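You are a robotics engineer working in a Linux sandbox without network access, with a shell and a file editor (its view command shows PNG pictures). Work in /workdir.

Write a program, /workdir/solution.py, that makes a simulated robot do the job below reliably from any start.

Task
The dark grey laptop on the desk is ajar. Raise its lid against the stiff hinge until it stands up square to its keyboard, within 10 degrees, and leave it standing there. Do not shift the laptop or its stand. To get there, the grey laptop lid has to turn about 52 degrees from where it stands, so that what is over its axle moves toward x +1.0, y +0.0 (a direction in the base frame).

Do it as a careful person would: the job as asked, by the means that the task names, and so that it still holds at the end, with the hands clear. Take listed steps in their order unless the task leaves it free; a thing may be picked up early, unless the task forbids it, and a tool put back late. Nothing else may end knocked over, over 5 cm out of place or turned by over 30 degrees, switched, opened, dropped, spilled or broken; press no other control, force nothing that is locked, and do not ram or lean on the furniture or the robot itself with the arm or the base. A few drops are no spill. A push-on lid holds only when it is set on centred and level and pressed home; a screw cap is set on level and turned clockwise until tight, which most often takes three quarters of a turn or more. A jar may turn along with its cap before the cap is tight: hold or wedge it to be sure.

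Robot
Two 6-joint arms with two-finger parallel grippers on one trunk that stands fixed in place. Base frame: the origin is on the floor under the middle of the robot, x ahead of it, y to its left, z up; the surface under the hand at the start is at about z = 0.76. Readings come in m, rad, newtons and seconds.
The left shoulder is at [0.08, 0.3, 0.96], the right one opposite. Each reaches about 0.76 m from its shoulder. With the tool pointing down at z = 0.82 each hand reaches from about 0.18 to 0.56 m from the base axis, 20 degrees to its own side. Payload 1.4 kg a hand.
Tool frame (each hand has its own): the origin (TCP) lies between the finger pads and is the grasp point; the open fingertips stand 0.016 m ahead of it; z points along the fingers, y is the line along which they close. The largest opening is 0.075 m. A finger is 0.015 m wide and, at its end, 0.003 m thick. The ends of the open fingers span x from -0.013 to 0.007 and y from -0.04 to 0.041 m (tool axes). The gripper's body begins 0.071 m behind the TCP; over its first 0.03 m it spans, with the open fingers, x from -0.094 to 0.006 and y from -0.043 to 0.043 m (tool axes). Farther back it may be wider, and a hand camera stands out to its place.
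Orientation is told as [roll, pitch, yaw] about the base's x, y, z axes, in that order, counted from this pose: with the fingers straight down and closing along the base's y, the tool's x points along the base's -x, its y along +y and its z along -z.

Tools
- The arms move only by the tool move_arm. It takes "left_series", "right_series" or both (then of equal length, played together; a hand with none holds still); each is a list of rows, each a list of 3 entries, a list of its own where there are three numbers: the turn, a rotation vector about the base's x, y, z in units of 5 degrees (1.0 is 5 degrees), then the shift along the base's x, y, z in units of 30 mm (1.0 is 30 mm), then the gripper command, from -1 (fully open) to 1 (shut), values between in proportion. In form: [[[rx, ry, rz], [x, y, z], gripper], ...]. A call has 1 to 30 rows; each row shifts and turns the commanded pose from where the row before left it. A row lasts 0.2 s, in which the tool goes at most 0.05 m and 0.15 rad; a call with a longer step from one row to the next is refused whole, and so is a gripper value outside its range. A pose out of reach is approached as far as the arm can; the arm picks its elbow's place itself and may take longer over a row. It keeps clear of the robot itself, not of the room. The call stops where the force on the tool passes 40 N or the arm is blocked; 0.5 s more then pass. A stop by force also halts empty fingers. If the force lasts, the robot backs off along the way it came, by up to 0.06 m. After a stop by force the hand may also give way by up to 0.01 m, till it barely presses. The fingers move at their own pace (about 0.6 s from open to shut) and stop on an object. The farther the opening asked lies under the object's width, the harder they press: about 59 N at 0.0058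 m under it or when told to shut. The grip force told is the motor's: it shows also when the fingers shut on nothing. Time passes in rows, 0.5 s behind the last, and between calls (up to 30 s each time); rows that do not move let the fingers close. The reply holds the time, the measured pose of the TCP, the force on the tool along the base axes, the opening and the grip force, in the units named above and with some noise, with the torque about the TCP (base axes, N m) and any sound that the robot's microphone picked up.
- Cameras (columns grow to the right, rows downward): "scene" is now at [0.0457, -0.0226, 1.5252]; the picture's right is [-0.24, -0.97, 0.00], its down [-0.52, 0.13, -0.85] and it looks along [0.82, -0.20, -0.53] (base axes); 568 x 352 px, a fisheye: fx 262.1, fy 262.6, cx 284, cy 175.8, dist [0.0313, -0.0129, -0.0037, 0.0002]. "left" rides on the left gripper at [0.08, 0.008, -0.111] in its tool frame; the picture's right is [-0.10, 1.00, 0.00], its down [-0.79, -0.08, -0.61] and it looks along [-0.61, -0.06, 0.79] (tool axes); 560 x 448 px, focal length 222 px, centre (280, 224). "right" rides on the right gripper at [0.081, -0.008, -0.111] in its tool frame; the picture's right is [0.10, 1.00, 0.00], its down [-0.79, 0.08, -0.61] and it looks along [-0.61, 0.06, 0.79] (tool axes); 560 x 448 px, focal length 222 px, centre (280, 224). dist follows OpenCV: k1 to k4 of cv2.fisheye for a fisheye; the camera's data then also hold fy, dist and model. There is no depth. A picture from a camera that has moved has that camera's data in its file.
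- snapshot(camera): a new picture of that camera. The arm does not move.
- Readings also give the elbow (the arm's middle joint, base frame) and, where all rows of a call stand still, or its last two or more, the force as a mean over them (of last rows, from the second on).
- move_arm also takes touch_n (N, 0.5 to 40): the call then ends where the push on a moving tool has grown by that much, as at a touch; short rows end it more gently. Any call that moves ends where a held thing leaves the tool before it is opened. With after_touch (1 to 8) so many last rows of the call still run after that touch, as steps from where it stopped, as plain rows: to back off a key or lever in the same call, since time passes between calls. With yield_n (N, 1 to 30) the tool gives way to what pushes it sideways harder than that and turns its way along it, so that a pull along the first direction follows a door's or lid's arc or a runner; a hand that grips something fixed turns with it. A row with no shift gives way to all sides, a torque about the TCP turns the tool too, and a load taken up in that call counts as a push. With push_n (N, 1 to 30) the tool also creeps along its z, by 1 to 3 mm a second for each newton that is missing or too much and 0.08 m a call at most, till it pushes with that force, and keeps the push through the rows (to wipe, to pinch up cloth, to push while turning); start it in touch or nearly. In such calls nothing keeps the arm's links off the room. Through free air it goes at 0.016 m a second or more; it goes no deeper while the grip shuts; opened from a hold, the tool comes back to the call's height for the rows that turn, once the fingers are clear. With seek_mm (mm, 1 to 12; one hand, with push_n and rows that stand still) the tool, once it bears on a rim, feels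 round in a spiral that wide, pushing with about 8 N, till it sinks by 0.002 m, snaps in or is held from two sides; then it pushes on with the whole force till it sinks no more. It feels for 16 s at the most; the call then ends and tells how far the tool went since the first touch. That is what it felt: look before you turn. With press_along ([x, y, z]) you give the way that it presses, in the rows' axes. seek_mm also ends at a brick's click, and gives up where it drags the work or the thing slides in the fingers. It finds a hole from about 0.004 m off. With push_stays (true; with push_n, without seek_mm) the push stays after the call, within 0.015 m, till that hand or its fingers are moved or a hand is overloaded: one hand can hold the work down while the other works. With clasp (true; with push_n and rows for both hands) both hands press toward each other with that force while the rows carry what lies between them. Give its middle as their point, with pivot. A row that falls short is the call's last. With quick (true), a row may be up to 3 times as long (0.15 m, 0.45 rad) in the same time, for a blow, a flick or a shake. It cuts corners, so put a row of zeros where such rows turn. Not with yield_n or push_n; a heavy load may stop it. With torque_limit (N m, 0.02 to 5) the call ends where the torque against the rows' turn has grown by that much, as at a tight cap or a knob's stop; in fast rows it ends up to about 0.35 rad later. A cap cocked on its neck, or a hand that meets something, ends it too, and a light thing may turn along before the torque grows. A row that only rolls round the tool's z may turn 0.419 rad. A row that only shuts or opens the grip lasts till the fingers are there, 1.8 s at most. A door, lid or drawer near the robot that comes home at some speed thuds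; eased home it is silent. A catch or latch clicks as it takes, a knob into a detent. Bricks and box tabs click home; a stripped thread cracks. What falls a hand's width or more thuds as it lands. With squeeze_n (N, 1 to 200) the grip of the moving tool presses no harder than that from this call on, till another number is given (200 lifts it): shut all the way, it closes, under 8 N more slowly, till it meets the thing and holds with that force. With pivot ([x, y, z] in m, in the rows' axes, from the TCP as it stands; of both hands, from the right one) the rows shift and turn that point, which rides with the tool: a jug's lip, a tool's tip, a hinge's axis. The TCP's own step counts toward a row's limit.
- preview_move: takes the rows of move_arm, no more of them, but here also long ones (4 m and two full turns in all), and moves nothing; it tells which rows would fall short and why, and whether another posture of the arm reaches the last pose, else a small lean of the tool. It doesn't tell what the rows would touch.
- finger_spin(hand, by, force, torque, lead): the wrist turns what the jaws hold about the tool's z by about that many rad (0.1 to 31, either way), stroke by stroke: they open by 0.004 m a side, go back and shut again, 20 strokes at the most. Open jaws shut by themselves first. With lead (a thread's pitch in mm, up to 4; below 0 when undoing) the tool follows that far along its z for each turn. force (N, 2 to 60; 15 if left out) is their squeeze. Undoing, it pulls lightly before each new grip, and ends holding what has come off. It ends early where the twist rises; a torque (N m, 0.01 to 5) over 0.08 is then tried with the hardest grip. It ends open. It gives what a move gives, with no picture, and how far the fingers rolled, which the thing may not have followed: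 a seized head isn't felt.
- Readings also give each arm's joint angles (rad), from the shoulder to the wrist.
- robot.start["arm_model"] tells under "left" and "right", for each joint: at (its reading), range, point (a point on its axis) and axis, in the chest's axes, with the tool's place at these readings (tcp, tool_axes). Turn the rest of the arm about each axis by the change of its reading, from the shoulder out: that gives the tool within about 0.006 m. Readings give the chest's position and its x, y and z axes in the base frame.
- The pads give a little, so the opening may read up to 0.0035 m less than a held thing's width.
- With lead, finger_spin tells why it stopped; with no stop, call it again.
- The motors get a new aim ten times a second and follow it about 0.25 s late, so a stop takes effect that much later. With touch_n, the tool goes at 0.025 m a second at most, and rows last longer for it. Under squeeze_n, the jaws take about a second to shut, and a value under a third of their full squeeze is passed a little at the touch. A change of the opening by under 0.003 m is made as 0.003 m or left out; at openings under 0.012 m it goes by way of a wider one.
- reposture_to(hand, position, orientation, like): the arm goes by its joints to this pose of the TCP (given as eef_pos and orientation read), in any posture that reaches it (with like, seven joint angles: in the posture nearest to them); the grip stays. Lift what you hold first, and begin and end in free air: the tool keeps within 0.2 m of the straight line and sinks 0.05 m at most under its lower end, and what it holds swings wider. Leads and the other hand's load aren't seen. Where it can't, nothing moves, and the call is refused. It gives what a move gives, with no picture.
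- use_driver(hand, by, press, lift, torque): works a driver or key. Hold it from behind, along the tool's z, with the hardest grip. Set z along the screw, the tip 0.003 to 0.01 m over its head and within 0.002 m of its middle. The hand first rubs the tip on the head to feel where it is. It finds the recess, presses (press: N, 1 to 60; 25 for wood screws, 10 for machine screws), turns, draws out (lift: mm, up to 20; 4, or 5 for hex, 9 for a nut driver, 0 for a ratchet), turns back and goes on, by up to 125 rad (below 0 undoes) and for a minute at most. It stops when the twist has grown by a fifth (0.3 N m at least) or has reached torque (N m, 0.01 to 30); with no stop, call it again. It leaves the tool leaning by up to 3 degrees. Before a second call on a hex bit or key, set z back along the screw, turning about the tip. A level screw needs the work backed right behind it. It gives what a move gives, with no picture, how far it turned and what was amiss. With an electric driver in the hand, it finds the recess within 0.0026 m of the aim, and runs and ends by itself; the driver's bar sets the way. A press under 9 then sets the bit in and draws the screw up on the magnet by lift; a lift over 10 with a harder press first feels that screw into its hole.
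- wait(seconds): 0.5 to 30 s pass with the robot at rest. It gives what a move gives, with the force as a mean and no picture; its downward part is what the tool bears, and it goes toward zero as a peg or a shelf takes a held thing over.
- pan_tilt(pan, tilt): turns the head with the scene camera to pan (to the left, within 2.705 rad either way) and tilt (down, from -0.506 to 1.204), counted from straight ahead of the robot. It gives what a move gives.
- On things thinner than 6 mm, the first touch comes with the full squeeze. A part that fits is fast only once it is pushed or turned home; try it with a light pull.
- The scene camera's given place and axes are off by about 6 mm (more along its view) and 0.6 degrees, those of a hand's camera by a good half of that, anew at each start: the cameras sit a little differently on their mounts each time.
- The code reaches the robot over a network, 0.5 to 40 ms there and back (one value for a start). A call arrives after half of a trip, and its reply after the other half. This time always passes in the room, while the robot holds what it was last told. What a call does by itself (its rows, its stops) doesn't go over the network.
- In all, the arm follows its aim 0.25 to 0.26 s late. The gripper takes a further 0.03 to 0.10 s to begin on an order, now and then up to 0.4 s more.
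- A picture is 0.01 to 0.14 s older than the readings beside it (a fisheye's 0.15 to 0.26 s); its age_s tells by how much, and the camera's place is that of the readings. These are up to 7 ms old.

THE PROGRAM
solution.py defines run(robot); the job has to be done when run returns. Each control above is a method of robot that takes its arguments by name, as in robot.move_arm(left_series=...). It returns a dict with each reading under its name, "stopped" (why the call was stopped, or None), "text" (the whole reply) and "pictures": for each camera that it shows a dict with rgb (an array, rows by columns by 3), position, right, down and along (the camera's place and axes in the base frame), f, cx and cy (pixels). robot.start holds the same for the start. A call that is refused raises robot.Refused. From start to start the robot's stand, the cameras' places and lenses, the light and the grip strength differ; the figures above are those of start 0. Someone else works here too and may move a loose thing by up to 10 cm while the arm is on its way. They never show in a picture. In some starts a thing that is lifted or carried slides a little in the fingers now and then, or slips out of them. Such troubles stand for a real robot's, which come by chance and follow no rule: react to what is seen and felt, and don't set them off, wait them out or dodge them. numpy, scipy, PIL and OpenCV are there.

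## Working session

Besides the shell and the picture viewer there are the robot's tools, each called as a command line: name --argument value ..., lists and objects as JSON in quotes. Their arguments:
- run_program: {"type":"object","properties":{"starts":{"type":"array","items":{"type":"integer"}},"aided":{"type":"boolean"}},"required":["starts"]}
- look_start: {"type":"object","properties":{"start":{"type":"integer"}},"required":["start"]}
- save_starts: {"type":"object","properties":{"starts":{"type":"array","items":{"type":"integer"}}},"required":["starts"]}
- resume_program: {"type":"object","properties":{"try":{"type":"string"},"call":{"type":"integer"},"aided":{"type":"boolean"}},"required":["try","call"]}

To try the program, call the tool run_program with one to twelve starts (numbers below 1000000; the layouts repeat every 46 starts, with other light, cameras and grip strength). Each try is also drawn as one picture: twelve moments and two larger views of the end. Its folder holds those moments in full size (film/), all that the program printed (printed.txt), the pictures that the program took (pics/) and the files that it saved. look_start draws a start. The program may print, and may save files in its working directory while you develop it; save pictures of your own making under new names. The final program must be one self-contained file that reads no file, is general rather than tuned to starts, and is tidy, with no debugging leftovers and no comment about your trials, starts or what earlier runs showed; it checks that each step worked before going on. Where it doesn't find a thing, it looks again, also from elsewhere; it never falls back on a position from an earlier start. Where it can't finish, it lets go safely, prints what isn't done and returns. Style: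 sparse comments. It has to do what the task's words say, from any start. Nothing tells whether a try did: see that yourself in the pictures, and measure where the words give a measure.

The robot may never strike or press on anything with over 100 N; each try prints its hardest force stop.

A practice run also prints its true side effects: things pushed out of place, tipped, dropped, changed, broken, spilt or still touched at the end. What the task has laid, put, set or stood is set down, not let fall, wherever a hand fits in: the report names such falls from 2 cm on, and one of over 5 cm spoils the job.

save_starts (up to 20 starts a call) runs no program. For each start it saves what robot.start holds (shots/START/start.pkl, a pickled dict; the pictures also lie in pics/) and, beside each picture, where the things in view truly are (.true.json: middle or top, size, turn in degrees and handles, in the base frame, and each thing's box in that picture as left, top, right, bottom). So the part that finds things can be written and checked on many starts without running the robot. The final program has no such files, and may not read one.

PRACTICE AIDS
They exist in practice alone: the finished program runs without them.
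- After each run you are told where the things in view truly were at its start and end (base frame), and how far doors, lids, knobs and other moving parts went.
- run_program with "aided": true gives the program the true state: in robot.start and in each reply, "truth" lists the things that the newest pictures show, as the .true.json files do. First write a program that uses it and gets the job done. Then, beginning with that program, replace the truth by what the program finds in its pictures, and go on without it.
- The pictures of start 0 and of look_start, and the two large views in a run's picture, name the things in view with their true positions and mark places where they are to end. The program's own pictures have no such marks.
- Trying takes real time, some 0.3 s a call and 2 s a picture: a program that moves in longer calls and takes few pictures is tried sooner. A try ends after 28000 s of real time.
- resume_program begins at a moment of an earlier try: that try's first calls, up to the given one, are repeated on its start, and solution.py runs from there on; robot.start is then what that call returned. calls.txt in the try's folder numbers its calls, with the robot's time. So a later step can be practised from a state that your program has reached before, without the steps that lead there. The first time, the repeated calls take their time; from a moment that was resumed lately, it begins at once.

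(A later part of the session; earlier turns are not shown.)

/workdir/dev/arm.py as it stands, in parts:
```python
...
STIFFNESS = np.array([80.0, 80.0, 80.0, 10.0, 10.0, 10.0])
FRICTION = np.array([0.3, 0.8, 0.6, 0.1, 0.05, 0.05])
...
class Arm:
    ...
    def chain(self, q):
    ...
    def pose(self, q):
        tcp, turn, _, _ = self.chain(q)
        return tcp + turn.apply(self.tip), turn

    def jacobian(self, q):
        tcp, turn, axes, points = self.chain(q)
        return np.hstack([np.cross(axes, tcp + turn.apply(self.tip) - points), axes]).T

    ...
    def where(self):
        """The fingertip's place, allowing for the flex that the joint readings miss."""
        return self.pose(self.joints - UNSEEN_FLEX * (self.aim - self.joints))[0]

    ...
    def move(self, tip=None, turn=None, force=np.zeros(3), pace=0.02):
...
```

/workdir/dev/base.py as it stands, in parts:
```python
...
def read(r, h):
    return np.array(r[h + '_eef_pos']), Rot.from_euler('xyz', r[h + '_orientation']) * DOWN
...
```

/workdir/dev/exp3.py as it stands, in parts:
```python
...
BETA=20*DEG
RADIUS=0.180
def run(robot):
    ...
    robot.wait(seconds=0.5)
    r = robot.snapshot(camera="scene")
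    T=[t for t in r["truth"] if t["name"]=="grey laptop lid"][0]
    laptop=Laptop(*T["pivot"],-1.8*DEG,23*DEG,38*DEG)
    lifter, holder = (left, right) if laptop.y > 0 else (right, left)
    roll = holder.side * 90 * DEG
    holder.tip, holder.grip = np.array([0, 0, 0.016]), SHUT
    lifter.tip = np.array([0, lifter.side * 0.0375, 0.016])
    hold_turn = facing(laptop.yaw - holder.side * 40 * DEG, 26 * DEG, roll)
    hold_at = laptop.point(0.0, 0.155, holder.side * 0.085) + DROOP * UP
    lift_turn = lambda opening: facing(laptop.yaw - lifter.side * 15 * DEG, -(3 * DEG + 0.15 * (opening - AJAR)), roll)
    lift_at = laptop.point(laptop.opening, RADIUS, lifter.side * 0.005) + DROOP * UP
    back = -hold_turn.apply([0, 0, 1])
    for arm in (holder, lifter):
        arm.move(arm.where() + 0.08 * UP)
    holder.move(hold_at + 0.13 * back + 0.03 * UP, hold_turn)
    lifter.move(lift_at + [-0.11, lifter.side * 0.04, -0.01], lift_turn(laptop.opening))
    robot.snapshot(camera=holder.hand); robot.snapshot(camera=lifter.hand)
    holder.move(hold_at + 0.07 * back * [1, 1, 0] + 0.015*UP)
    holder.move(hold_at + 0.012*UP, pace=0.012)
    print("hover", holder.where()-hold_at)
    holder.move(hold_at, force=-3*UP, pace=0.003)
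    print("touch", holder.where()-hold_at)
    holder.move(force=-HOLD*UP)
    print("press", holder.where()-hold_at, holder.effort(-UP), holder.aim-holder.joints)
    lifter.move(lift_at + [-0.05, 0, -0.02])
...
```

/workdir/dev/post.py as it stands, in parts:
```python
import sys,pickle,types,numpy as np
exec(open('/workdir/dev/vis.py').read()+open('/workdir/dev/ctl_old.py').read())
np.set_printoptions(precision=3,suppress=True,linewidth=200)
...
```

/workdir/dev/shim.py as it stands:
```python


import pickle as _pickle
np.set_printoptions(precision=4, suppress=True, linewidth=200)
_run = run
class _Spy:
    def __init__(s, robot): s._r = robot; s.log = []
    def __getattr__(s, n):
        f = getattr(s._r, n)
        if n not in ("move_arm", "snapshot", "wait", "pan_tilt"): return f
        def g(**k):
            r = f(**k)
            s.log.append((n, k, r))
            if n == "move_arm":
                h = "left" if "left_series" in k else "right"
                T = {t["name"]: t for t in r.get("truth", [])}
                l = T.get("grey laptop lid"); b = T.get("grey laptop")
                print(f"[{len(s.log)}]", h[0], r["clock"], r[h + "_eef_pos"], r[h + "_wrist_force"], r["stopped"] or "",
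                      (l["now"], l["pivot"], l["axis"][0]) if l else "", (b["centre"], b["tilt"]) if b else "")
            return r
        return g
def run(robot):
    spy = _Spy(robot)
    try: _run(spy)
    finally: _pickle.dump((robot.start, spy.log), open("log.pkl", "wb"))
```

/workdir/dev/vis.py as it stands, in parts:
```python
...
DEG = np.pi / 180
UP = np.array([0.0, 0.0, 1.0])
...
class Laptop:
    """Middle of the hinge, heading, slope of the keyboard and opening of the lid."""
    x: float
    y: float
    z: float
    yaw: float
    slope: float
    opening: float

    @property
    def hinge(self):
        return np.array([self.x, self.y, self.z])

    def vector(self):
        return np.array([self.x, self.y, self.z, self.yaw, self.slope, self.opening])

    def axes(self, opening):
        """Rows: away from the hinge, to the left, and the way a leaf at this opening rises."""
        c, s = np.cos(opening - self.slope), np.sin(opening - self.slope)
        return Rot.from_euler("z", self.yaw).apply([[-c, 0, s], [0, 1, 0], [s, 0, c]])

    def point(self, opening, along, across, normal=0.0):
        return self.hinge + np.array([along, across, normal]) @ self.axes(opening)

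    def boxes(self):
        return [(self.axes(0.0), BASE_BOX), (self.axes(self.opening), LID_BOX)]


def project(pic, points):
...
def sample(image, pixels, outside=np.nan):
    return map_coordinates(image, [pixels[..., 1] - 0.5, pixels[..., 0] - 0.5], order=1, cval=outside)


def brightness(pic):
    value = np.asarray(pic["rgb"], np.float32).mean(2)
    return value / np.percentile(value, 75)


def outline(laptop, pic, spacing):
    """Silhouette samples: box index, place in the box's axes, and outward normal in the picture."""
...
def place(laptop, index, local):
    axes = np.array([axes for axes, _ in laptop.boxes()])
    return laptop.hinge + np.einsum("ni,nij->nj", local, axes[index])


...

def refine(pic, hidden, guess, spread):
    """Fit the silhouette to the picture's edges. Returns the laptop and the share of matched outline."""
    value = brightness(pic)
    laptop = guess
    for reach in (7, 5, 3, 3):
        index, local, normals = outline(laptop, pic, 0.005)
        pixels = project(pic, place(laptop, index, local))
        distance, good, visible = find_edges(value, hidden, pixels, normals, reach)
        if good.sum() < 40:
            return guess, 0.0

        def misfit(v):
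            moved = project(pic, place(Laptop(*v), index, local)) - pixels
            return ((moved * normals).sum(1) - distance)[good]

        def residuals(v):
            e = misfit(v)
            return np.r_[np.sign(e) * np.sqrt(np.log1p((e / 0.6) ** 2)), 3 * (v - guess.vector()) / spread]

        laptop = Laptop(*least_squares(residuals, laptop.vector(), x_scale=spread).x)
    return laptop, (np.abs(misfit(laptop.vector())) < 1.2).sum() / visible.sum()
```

View /tmp/m.png

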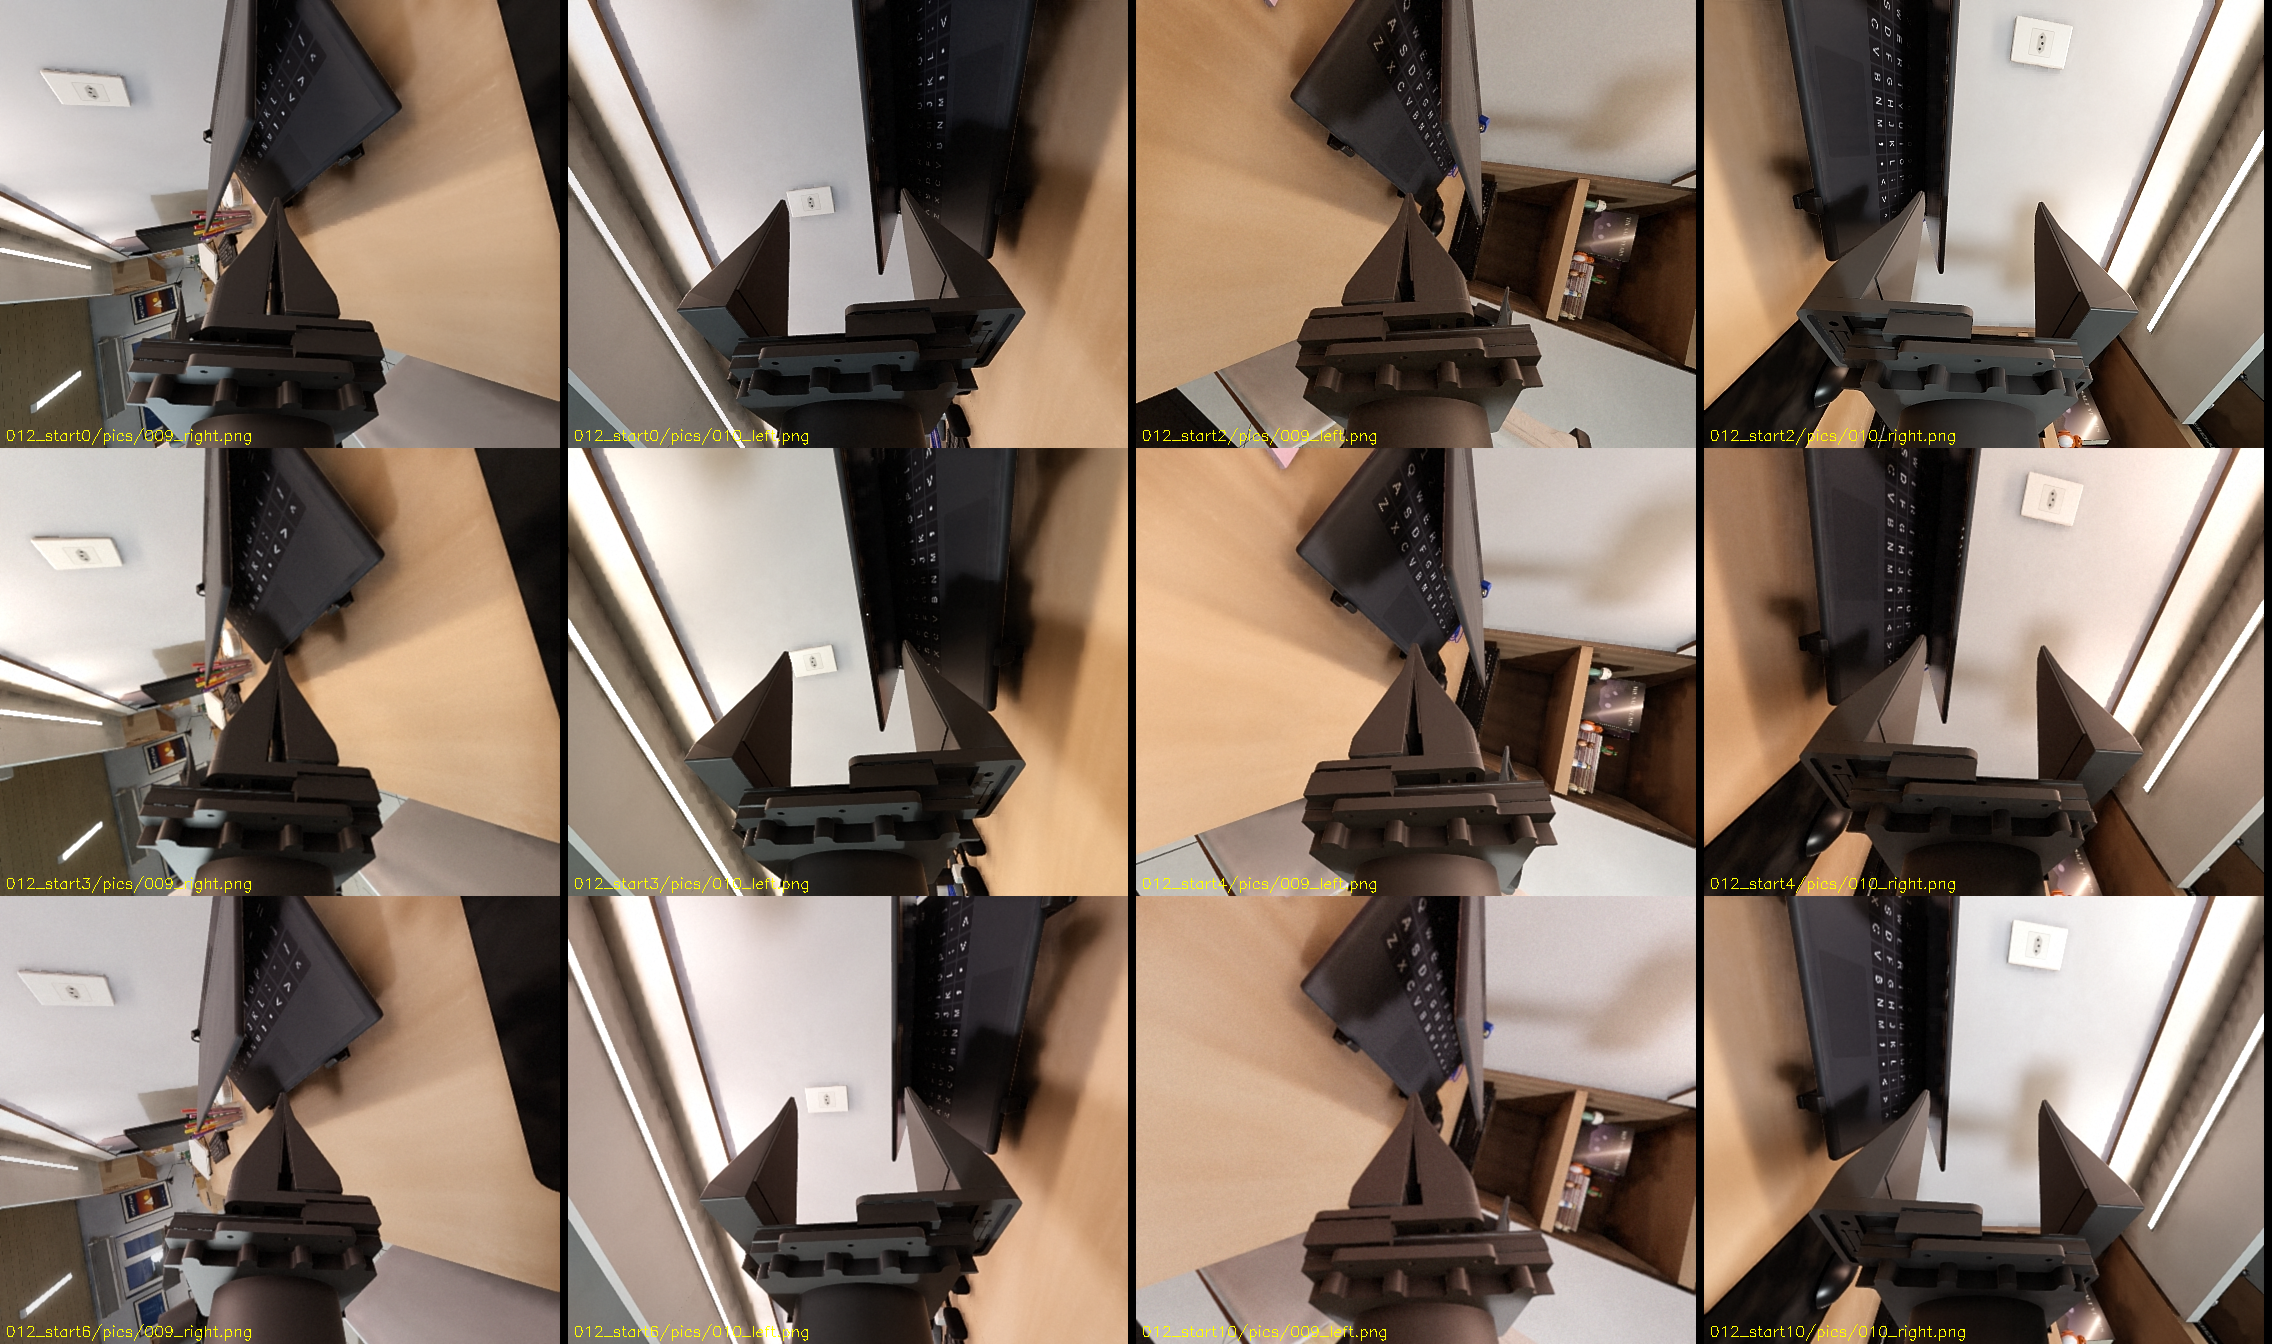

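```bash
cd /workdir; cp dev/vis.py dev/vis_old.py; sed -i "s#dev/vis.py#dev/vis_old.py#" dev/post.py
python3 - <<'EOF'
s=open('/workdir/dev/vis.py').read()
s=s.replace('''    opening: float

''','''    opening: float
    roll: float = 0.0

''').replace("self.slope, self.opening])","self.slope, self.opening, self.roll])").replace('Rot.from_euler("z", self.yaw)','Rot.from_euler("xz", [self.roll, self.yaw])')
s=s.replace("def refine(pic, hidden, guess, spread):","def refine(pic, hidden, guess, spread, reaches=(7, 5, 3, 3)):").replace("for reach in (7, 5, 3, 3):","for reach in reaches:")
open('/workdir/dev/vis.py','w').write(s)
EOF
cat > dev/thand.py <<'EOF'
import sys,pickle,types,glob,numpy as np
exec(open('/workdir/dev/vis.py').read()+open('/workdir/dev/arm.py').read())
np.set_printoptions(precision=1,suppress=True,linewidth=200)
def own_mask(pic,arm,w):
    tcp,turn=arm.chain(arm.joints)[:2]; m=np.zeros(pic['rgb'].shape[:2],np.float32)
    for s in(-1,1):
        P=[(x,s*(w/2+y),z) for z,xs,ys in((0.022,(-.016,.012),(-.006,.009)),(-.075,(-.07,.012),(-.006,.04))) for x in xs for y in ys]
        cv2.fillConvexPoly(m,cv2.convexHull(project(pic,tcp+turn.apply(P)).round().astype(np.int32)),1.0)
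    m[int(project(pic,tcp+turn.apply([.008,0,-.062]))[1]):]=1
    return m
def hsearch(pic,hidden,guess):
    light = np.clip((cv2.GaussianBlur(brightness(pic), (0, 0), 2.0) - 0.2) / 0.4, 0, 1)
    index, local, normals = outline(guess, pic, 0.01)
    shifts=np.array(list(product(np.arange(-.03,.031,.01),np.arange(-.05,.051,.005),np.arange(-.04,.051,.005))))
    pixels = project(pic, place(guess, index, local) + shifts[:, None])
    score=((sample(light,pixels+5*normals,.5)-sample(light,pixels-5*normals,.5))*(1-sample(hidden,pixels,1.0))).mean(1)
    k=score.argmax(); return Laptop(*(guess.vector()+np.r_[shifts[k],0,0,0,0]))
if __name__=='__main__':
  ims=[]
  for d in sorted(glob.glob('/workdir/runs/01[12]_*')):
    S,L=pickle.load(open(d+'/log.pkl','rb')); R=types.SimpleNamespace(start=S)
    touch=[l.strip() for l in open(d+'/printed.txt') if l.startswith('touch')]
    sn=[(k['camera'],r) for n,k,r in L if n=='snapshot' and k['camera']!='scene'][:2]
    T=[t for t in L[2][2]['truth'] if t['name']=='grey laptop lid'][0]; true=Laptop(*T['pivot'],-1.8*DEG,23*DEG,38*DEG)
    for i,(h,r) in enumerate(sn):
        a=Arm(R,h); a.reading=r; pic=r['pictures'][h]; a.tip=np.array([0,a.side*.0375*i,.016])
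        tcp,turn=a.chain(a.joints)[:2]
        hid=own_mask(pic,a,.075*i); g=hsearch(pic,hid,true)
        f,m=refine(pic,hid,g,np.array([.03,.03,.03,4*DEG,4*DEG,.3*DEG,4*DEG]),(16,10,6,4,3))
        tip=a.pose(a.joints)[0]; off=true.hinge+(f.axes(0)@(tip-f.hinge))@true.axes(0)-tip
        print(d[-7:],'HL'[i],h[0],'off',off*1e3,'ang',(f.vector()-true.vector())[3:]/DEG,'m %.2f'%m,touch[i],'cam',turn.inv().apply(pic['position']-tcp)*1e3,pic['f'])
        im=np.ascontiguousarray(pic['rgb'][:,:,::-1]).copy(); im[hid>0,1]=np.minimum(im[hid>0,1].astype(int)+40,255)
        for M,c in((true,(0,0,255)),(f,(0,255,0))):
            ix,l,n=outline(M,pic,.008)
            for p in project(pic,place(M,ix,l)): cv2.circle(im,tuple(np.clip(p,-999,999).astype(int).tolist()),1,c,-1)
        ims.append(im[:330,60:500])
  while len(ims)%4: ims.append(ims[0]*0)
  cv2.imwrite('/tmp/m.png',np.vstack([np.hstack(ims[i:i+4]) for i in range(0,len(ims),4)]))
EOF
python3 dev/thand.py
```

```text
Traceback (most recent call last):
  File "/workdir/dev/thand.py", line 27, in <module>
    tcp,turn=a.chain(a.joints)[:2]
                     ^^^^^^^^
  File "<string>", line 192, in joints
KeyError: 'left_joint angles'
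```

View /tmp/m.png

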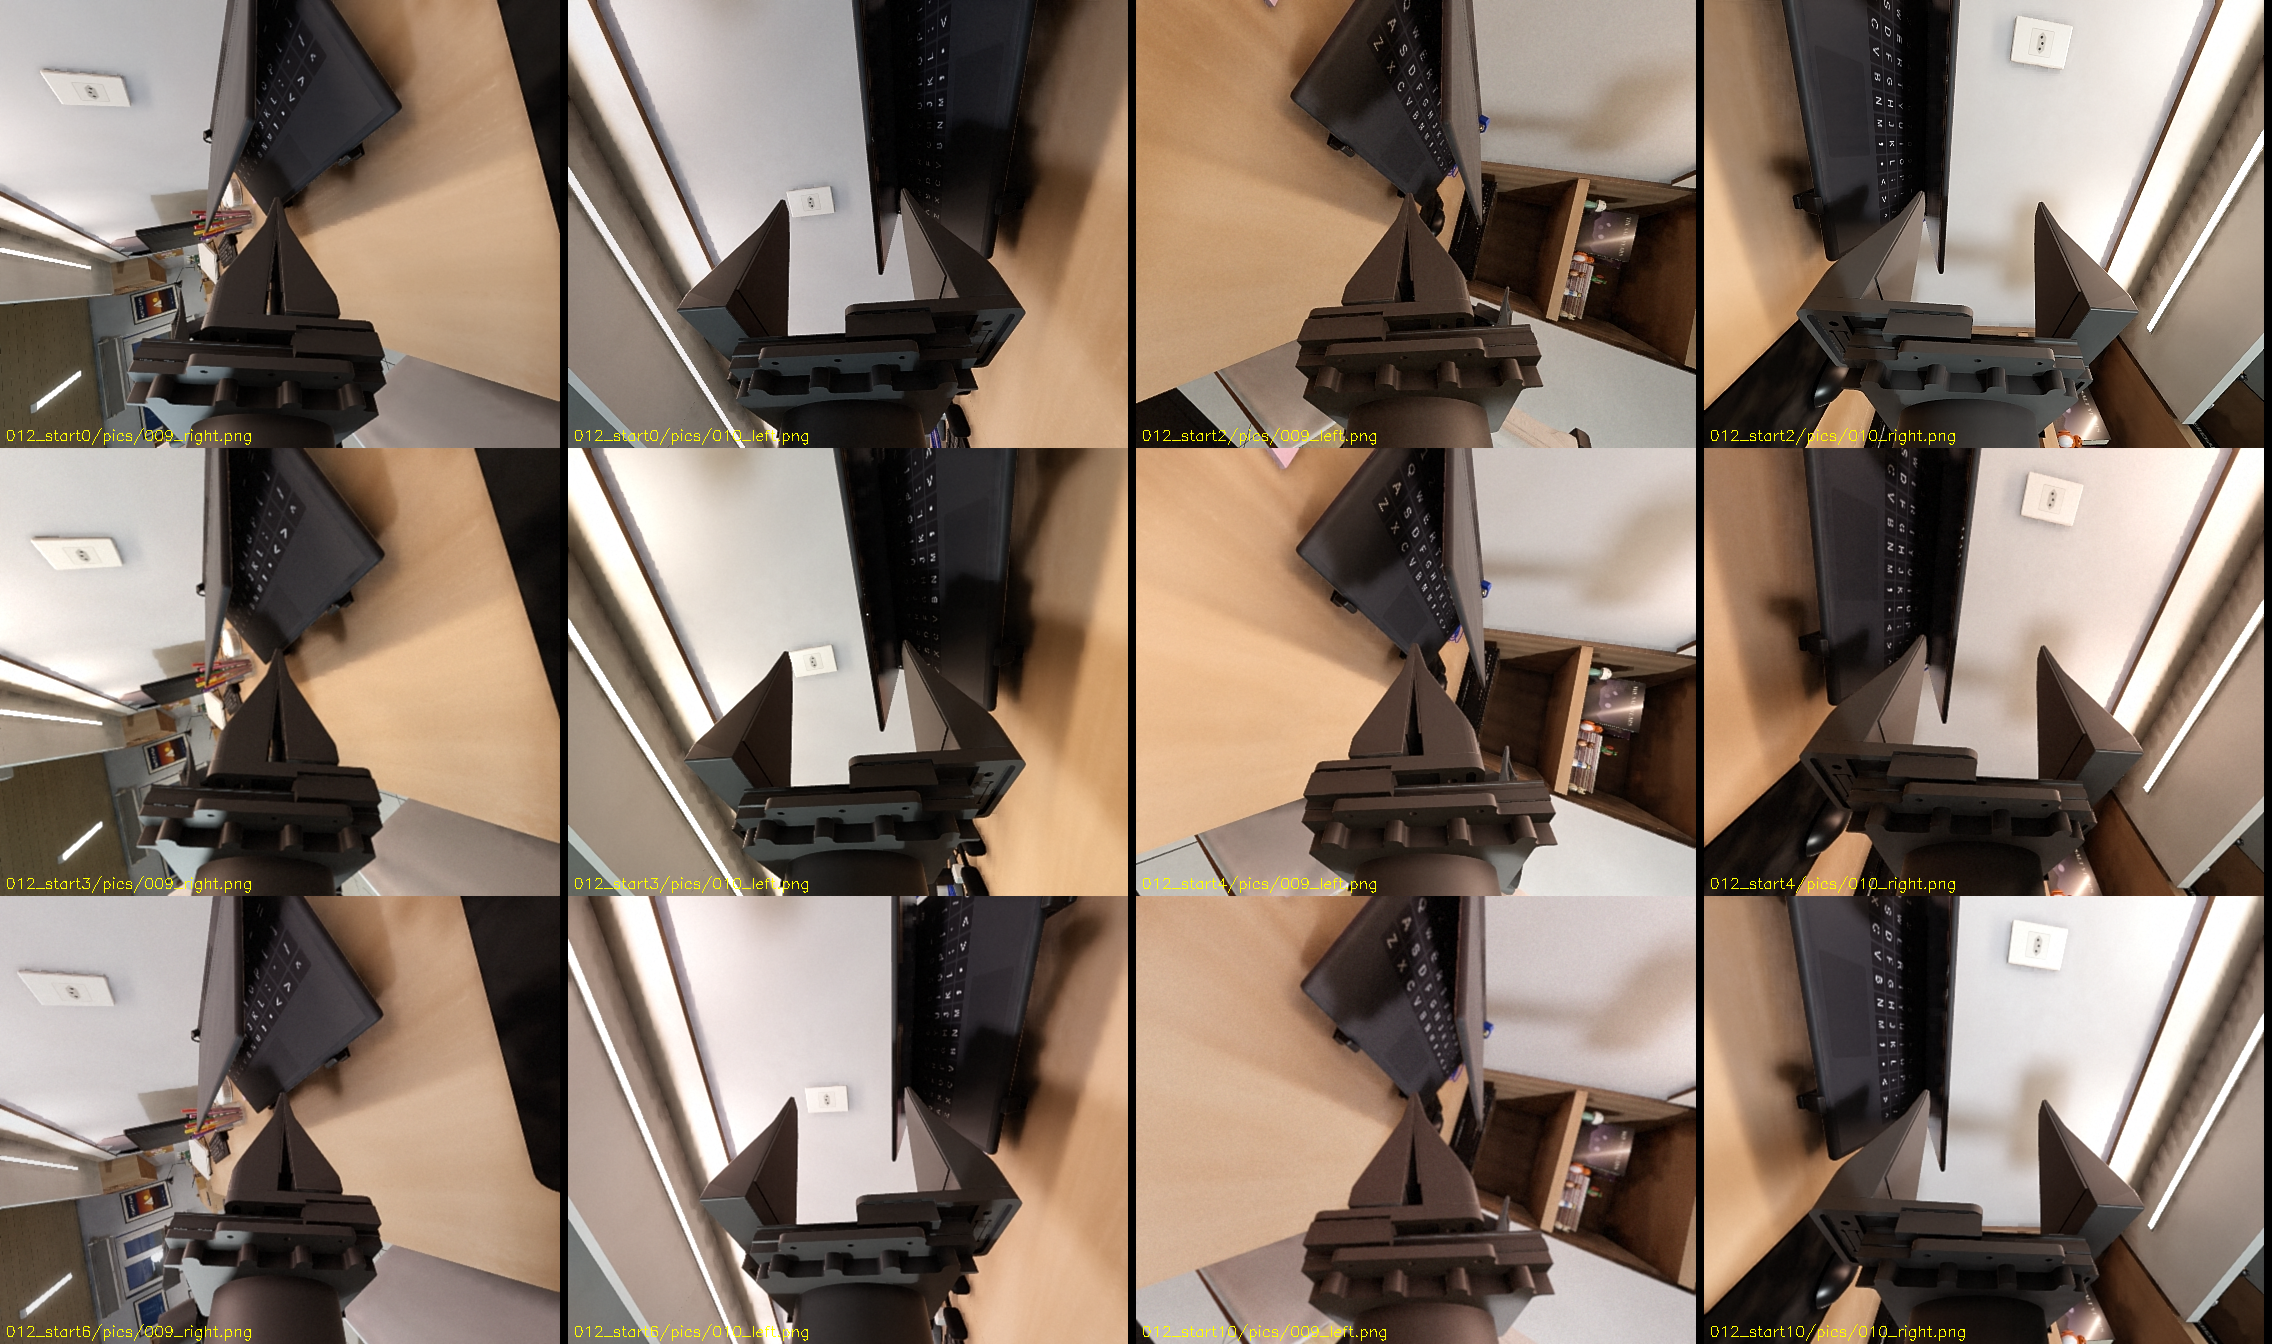

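```bash
cd /workdir; sed -i "s/a.reading=r; pic/a.reading=L[6][2]; pic/" dev/thand.py; python3 dev/thand.py; python3 - <<'EOF'
import pickle
S,L=pickle.load(open('/workdir/runs/012_start0/log.pkl','rb'))
print([n for n,k,r in L[:10]]); r=L[8][2]; print(r.keys()); print(r['truth'][:3])
EOF
```

```text
_start1 H l off [-14.7   0.3 -13.2] ang [-5.5 -3.6  0.   1.4] m 0.37 touch [-0.0016 -0.0004  0.0008] cam [  82.     7.3 -111.7] 221.9
_start1 L r off [  0.5  -0.7 -19.8] ang [-1.   3.8 -0.   0.2] m 0.81 touch [0.0009 0.0002 0.0014] cam [  80.9   -6.9 -110.3] 221.9
_start0 H r off [-24.3  -7.9  -0.9] ang [ 1.9 -7.6  0.1 -2.5] m 0.29 touch [-0.0083 -0.0051 -0.0222] cam [  81.1   -6.3 -109.9] 221.9
_start0 L l off [  2.    2.1 -14.4] ang [-3.2  0.6  0.  -3.1] m 0.86 touch [-0.0002 -0.0012 -0.0064] cam [  82.1    7.1 -112.1] 221.9
start10 H l off [-23.2  66.9  17. ] ang [-2.9 -1.5  0.   3.6] m 0.31 touch [-0.0048  0.005  -0.0123] cam [  81.8    7.3 -111.6] 221.9
start10 L r off [-8.9 -1.5 -2.3] ang [-0.9 -0.4  0.   1.6] m 0.79 touch [ 0.0001 -0.001  -0.0143] cam [  80.6   -5.8 -109.4] 221.9
_start2 H l off [-38.8  24.2  50.4] ang [ 0.9 -0.9  0.  -0.6] m 0.39 touch [-0.0045  0.0023 -0.0112] cam [  82.3    7.8 -112. ] 221.9
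_start2 L r off [-10.1 -14.1  -3.9] ang [ 0.  -0.6  0.   2.2] m 0.87 touch [-0.001   0.0003 -0.0117] cam [  80.6   -6.5 -109.5] 221.9
_start3 H r off [-26.4  -6.1  -3.9] ang [ 5.4 -5.6  0.1  0.4] m 0.55 touch [-0.0041 -0.0049 -0.0074] cam [  80.8   -6.8 -109.9] 221.9
_start3 L l off [  4.8  -1.4 -20. ] ang [-1.2  1.1  0.  -6. ] m 0.83 touch [-0.0008 -0.0027 -0.0006] cam [  81.8    7.1 -111.5] 221.9
_start4 H l off [-34.1  19.1  33. ] ang [-3.1 -2.6  0.1 -0.3] m 0.39 touch [-0.0081  0.0049 -0.0204] cam [  82.     7.3 -111.5] 221.9
_start4 L r off [ -7.6 -57.8 -13.3] ang [-1.1 -0.9  0.   4.6] m 0.78 touch [ 0.0005  0.0001 -0.0056] cam [  80.5   -6.6 -109.9] 221.9
_start5 H l off [-9.9 -7.9  3.9] ang [ 1.2 -3.   0.1 -2. ] m 0.56 touch [-0.0096  0.0052 -0.0259] cam [  82.1    6.9 -111.5] 221.9
_start5 L r off [-3.2 65.2 -1.7] ang [ 1.  -0.1 -0.   4.9] m 0.62 touch [-0.0005  0.0002 -0.0099] cam [  81.    -6.5 -109.8] 221.9
_start6 H r off [  5.1 -40.6  -8.7] ang [ -4.3  -1.2  -0.1 -10.7] m 0.39 touch [-0.0023 -0.0026 -0.003 ] cam [  80.8   -5.9 -109.4] 221.9
_start6 L l off [ 41.1 -37.4  30. ] ang [-0.5  2.6 -0.   1.5] m 0.62 touch [ 0.0026 -0.0005  0.0325] cam [  82.2    7.1 -111.2] 221.9
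_start7 H l off [-17.9  -0.3 -16.2] ang [-5.  -6.4 -0.  -1. ] m 0.34 touch [0.0004 0.001  0.0042] cam [  82.     7.7 -111.4] 221.9
_start7 L r off [ -5.3   0.6 -13.6] ang [-0.6  1.4 -0.   1.8] m 0.78 touch [-0.0001  0.0017 -0.0039] cam [  80.5   -6.3 -109.5] 221.9
_start8 H l off [-22.9  19.7  15.9] ang [-0.7  0.9  0.  -1.6] m 0.37 touch [-0.0011  0.0023  0.0039] cam [  82.2    7.1 -112. ] 221.9
_start8 L r off [ -8.6 -55.6 -30.6] ang [-0.1 -2.1  0.   5.1] m 0.68 touch [0.0011 0.0002 0.001 ] cam [  80.5   -6.3 -109.5] 221.9
_start9 H r off [-37.3 -28.5  16.4] ang [ 0.1 -6.1  0.  -5.8] m 0.34 touch [-0.009  -0.0049 -0.0192] cam [  80.8   -6.  -109.1] 221.9
_start9 L l off [ -0.8  28.8 -22.7] ang [-1.4 -1.   0.  -1.9] m 0.58 touch [0.0011 0.0003 0.0025] cam [  81.7    7.4 -112. ] 221.9
['pan_tilt', 'wait', 'snapshot', 'move_arm', 'move_arm', 'move_arm', 'move_arm', 'snapshot', 'snapshot', 'move_arm']
dict_keys(['stopped', 'text', 'taken', 'truth', 'pictures'])
[{'name': 'grey laptop lid', 'centre': [0.718, 0.044, 0.898], 'handles': [[0.625, 0.047, 0.923]], 'moves': 'turns', 'axis': [0.03, 1.0, 0.0], 'pivot': [0.811, 0.041, 0.87], 'now': 38.0, 'shut_open': [0.0, 100.0]}, {'name': 'mouse pad', 'centre': [0.578, -0.278, 0.762], 'size': [0.184, 0.256, 0.004], 'yaw': -98.0, 'tilt': 0, 'foot_top_z': [0.76, 0.764]}, {'name': 'computer mouse', 'centre': [0.615, -0.317, 0.781], 'size': [0.062, 0.102, 0.034], 'yaw': -100.0, 'tilt': 0, 'foot_top_z': [0.764, 0.798]}]
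```

View /tmp/m.png

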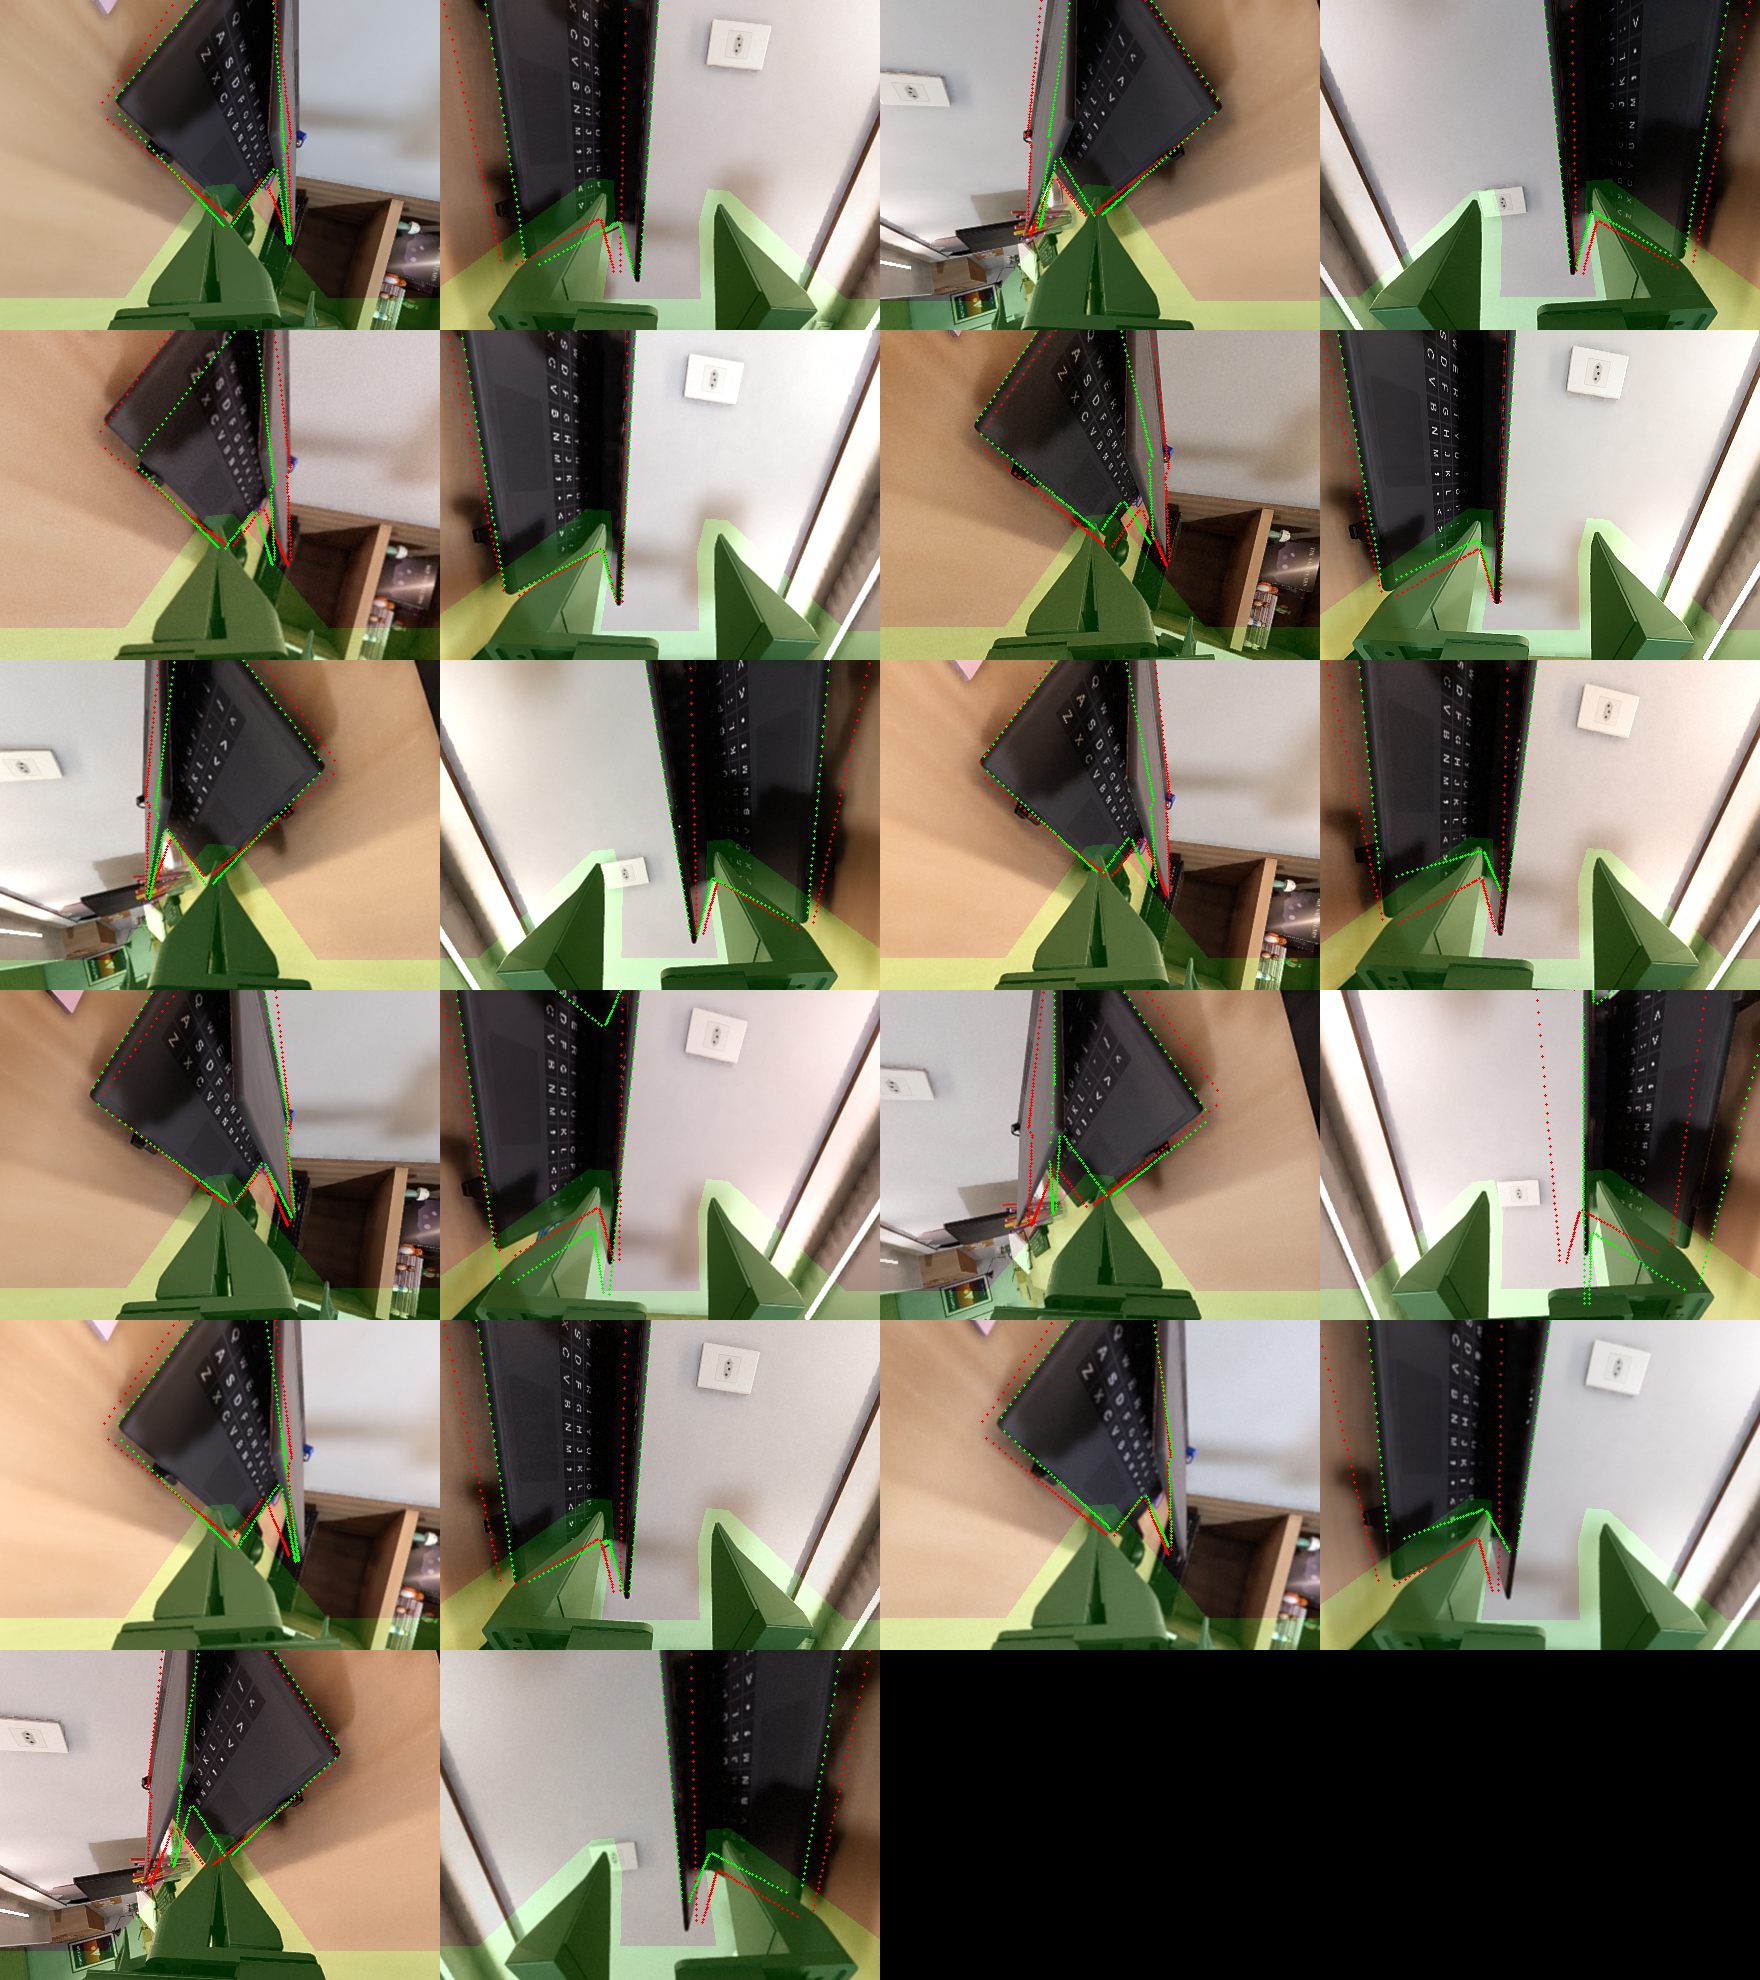

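```bash
cd /workdir; python3 - <<'EOF'
s=open('dev/exp3.py').read()
s=s[:s.index('    robot.snapshot(camera=holder.hand); robot.snapshot(camera=lifter.hand)')].replace("0.155","0.145").replace("RADIUS=0.180","RADIUS=0.170").replace("40 * DEG","28 * DEG")
s+='''
    def F(a):
        w=1/(FRICTION+0.0); J=a.jacobian(a.joints)[:3].T
        return np.linalg.lstsq(J*w[:,None],w*STIFFNESS*(a.aim-a.joints),rcond=None)[0]
    def rep(n,a,ref): print(n,(a.where()-ref)*1e3,F(a).round(1),(STIFFNESS*(a.aim-a.joints)).round(2))
    holder.move(hold_at + 0.07 * back * [1, 1, 0] + 0.015*UP)
    holder.move(hold_at + 0.012*UP, pace=0.012)
    holder.move(hold_at, force=-3*UP, pace=0.003); rep("touch",holder,hold_at)
    holder.move(hold_at, force=-7*UP); rep("press",holder,hold_at)
    for f in (1,2,3,4,5,6,7,8):
        holder.move(hold_at, force=np.array([2,-f*holder.side,-7.])); rep(f"drag{f}",holder,hold_at)
    holder.move(hold_at+0.02*UP); holder.move(hold_at+0.012*UP)
    holder.move(hold_at, force=-3*UP, pace=0.003)
    holder.move(hold_at, force=-14*UP); rep("press",holder,hold_at)
    lifter.move(lift_at + [-0.05, 0, -0.02])
    lifter.move(lift_at - 0.02*UP, pace=0.012)
    n=laptop.axes(laptop.opening)[2]
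    lifter.move(lift_at, force=3*n, pace=0.004)
    for f in (0,1,2,3,4,5,6,7,8):
        lifter.move(lift_at, force=5*n+[0,f*lifter.side,0]); rep(f"ldrag{f}",lifter,lift_at)
    lifter.move(lifter.where() - 0.02*UP)
    lifter.move(lift_at + [-0.08, 0, -0.02])
    z=[[[0,0,0],[0,0,0],1]]
    r=robot.move_arm(**{holder.hand+"_series":z*15},push_n=25,press_along=[0,0,-1],push_stays=True); print(r["text"])
    lifter.move(lift_at + [-0.12, 0, -0.02],pace=0.005)
    r=robot.move_arm(**{holder.hand+"_series":z*15},push_n=25,press_along=[0,0,-1],push_stays=True); print(r["text"])
    lifter.move(lift_at + [-0.08, 0, -0.02],pace=0.005)
    r=robot.move_arm(**{holder.hand+"_series":z*15},push_n=30,press_along=[0,0,-1],push_stays=True); print(r["text"])
    lifter.move(lift_at + [-0.12, 0, -0.02],pace=0.005)
    print(robot.wait(seconds=2)["text"])
'''
open('dev/exp4.py','w').write(s)
EOF
cat dev/vis.py dev/arm.py dev/exp4.py dev/shim.py > solution.py; python3 -c "import solution"
```

```text
(no output)
```

run_program --starts '[1]' --aided true

```text
start 1: the program ran to its end; ended at 67 s after 44 calls; force stops 0; side effects: grey laptop is still touched; picture: runs/013_start1/film.png
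truly, at the start (base frame, m): grey laptop lid middle [0.718, -0.056, 0.898], turned to 38.0 degrees (shut 0.0, open 100.0); mouse pad middle [0.578, -0.378, 0.762], turned -98.0 degrees; computer mouse middle [0.615, -0.417, 0.781], turned -100.0 degrees; fineliner pen middle [0.666, 0.314, 0.844], turned 179.0 degrees; fineliner pen middle [0.671, 0.298, 0.841], turned -145.0 degrees; fineliner pen middle [0.671, 0.332, 0.847], turned 143.0 degrees; fineliner pen middle [0.685, 0.286, 0.85], turned -109.0 degrees; pen cup middle [0.695, 0.314, 0.807], turned -90.0 degrees; fineliner pen middle [0.719, 0.331, 0.844], turned 35.0 degrees; fineliner pen middle [0.725, 0.314, 0.847], turned -1.0 degrees; headset middle [0.731, 0.53, 0.781], turned -80.0 degrees; grey laptop power key middle [0.792, -0.211, 0.86], slid to -0.0 (shut 0.0, open 0.002); notepad middle [0.782, 0.19, 0.763], turned -96.0 degrees; grey laptop middle [0.738, -0.057, 0.827], turned -92.0 degrees; laptop stand middle [0.728, -0.056, 0.809], turned -92.0 degrees; round speaker middle [0.805, 0.385, 0.78], turned -90.0 degrees
truly, at the end (base frame, m): grey laptop lid middle [0.752, -0.071, 0.893], turned to 35.3 degrees (shut 0.0, open 100.0); grey laptop middle [0.773, -0.074, 0.827], turned -99.0 degrees; laptop stand middle [0.763, -0.072, 0.809], turned -99.0 degrees; laptop charging plug middle [0.882, 0.058, 0.882], turned -99.0 degrees; notepad middle [0.782, 0.19, 0.763], turned -96.0 degrees; network plug middle [0.839, -0.214, 0.883], turned -99.0 degrees; grey laptop power key middle [0.807, -0.234, 0.859], slid to -0.0 (shut 0.0, open 0.002); fineliner pen middle [0.685, 0.286, 0.85], turned -109.0 degrees; fineliner pen middle [0.671, 0.298, 0.841], turned -145.0 degrees;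 fineliner pen middle [0.725, 0.314, 0.847], turned -1.0 degrees; pen cup middle [0.695, 0.314, 0.807], turned -90.0 degrees; fineliner pen middle [0.666, 0.314, 0.844], turned 179.0 degrees; fineliner pen middle [0.719, 0.331, 0.844], turned 35.0 degrees; fineliner pen middle [0.671, 0.332, 0.847], turned 143.0 degrees; mouse pad middle [0.578, -0.378, 0.762], turned -98.0 degrees; round speaker middle [0.805, 0.385, 0.78], turned -90.0 degrees
truly, parts that move: grey laptop lid turns from 0 (shut) to 100 (open) degrees: 38 at the start, 35.3 to 38 on the way, 35.3 at the end; grey laptop power key slides from 0 (shut) to 2 (open) mm: -0 at the start, -0 to -0 on the way, -0 at the end
]
chest position: [0.0001, -0.0001, 0.96]
chest axes: [[1.0, 0.0001, -0.0001], [-0.0001, 1.0, 0.0], [0.0001, 0.0, 1.0]]
head pan, tilt: [-0.002, 0.723]
stops so far: 1
stopped in row 15 (left hand): the arm was blocked (hand on something outside); the commanded pose is now the measured one
[41] r 58.6 [0.5518, -0.0626, 0.9386] [-4.8, -2.7, 3.7]  (35.7, [0.839, -0.081, 0.87], 0.13) ([0.768, -0.072, 0.827], 23)
[42] l 62.1 [0.7124, 0.0142, 0.8302] [-8.8, 3.7, 9.6]  (35.5, [0.843, -0.084, 0.87], 0.15) ([0.771, -0.073, 0.827], 23)
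clock: 62.1
left_eef_pos: [0.7124, 0.0142, 0.8302]
left_orientation: [1.503, 0.066, -2.058]
left_wrist_force: [-8.8, 3.7, 9.6]
left_mean force: [-10.93, 5.25, 9.52]
left_still pressing with: 30
left_ft_torque: [-0.06, -0.11, 0.03]
left_grip_width: 0.0
left_gripper_force: 40.9
left_joint angles: [0.473, 1.386, 0.0, 1.136, -0.885, 1.56, -1.637]
left_elbow: [0.3089, 0.1729, 1.008]
right_eef_pos: [0.5521, -0.0626, 0.939]
right_orientation: [1.606, 0.0, -1.339]
right_wrist_force: [-2.6, -0.5, 2.5]
right_mean force: [-3.09, -0.65, 2.28]
right_ft_torque: [0.02, -0.03, -0.03]
right_grip_width: 0.0751
right_gripper_force: 0.0
right_joint angles: [0.431, 0.717, 0.0, 2.225, -1.407, 1.77, 1.564]
right_elbow: [0.236, -0.2191, 1.1591]
left joints allow a turn about the tool's z of: [0.349, -3.665]
chest position: [-0.0002, -0.0001, 0.96]
chest axes: [[1.0, 0.0, 0.0003], [0.0, 1.0, 0.0], [-0.0003, 0.0, 1.0]]
head pan, tilt: [-0.002, 0.723]
stops so far: 1
[43] r 64.3 [0.5109, -0.0639, 0.9347] [3.2, 0.4, -2.5]  (35.4, [0.844, -0.085, 0.87], 0.16) ([0.773, -0.074, 0.827], 23)
clock: 66.8
left_eef_pos: [0.7149, 0.0132, 0.829]
left_orientation: [1.545, 0.072, -2.053]
left_wrist_force: [-7.8, 3.6, 9.9]
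left_mean force: [-7.56, 3.52, 10.74]
left_still pressing with: 30
left_ft_torque: [-0.01, -0.04, 0.03]
left_grip_width: 0.0
left_gripper_force: 40.3
left_joint angles: [0.473, 1.433, 0.0, 1.087, -0.922, 1.562, -1.644]
left_elbow: [0.311, 0.1718, 0.9959]
right_eef_pos: [0.5109, -0.0639, 0.9347]
right_orientation: [1.595, -0.002, -1.335]
right_wrist_force: [2.3, 0.7, -3.0]
right_mean force: [2.43, 0.42, -3.02]
right_ft_torque: [0.02, 0.07, 0.02]
right_grip_width: 0.0751
right_gripper_force: 0.0
right_joint angles: [0.476, 0.665, 0.0, 2.395, -1.513, 1.812, 1.564]
right_elbow: [0.222, -0.2158, 1.168]
chest position: [-0.0002, -0.0001, 0.96]
chest axes: [[1.0, 0.0, 0.0003], [0.0, 1.0, 0.0], [-0.0003, 0.0, 1.0]]
head pan, tilt: [-0.002, 0.723]
stops so far: 1
```

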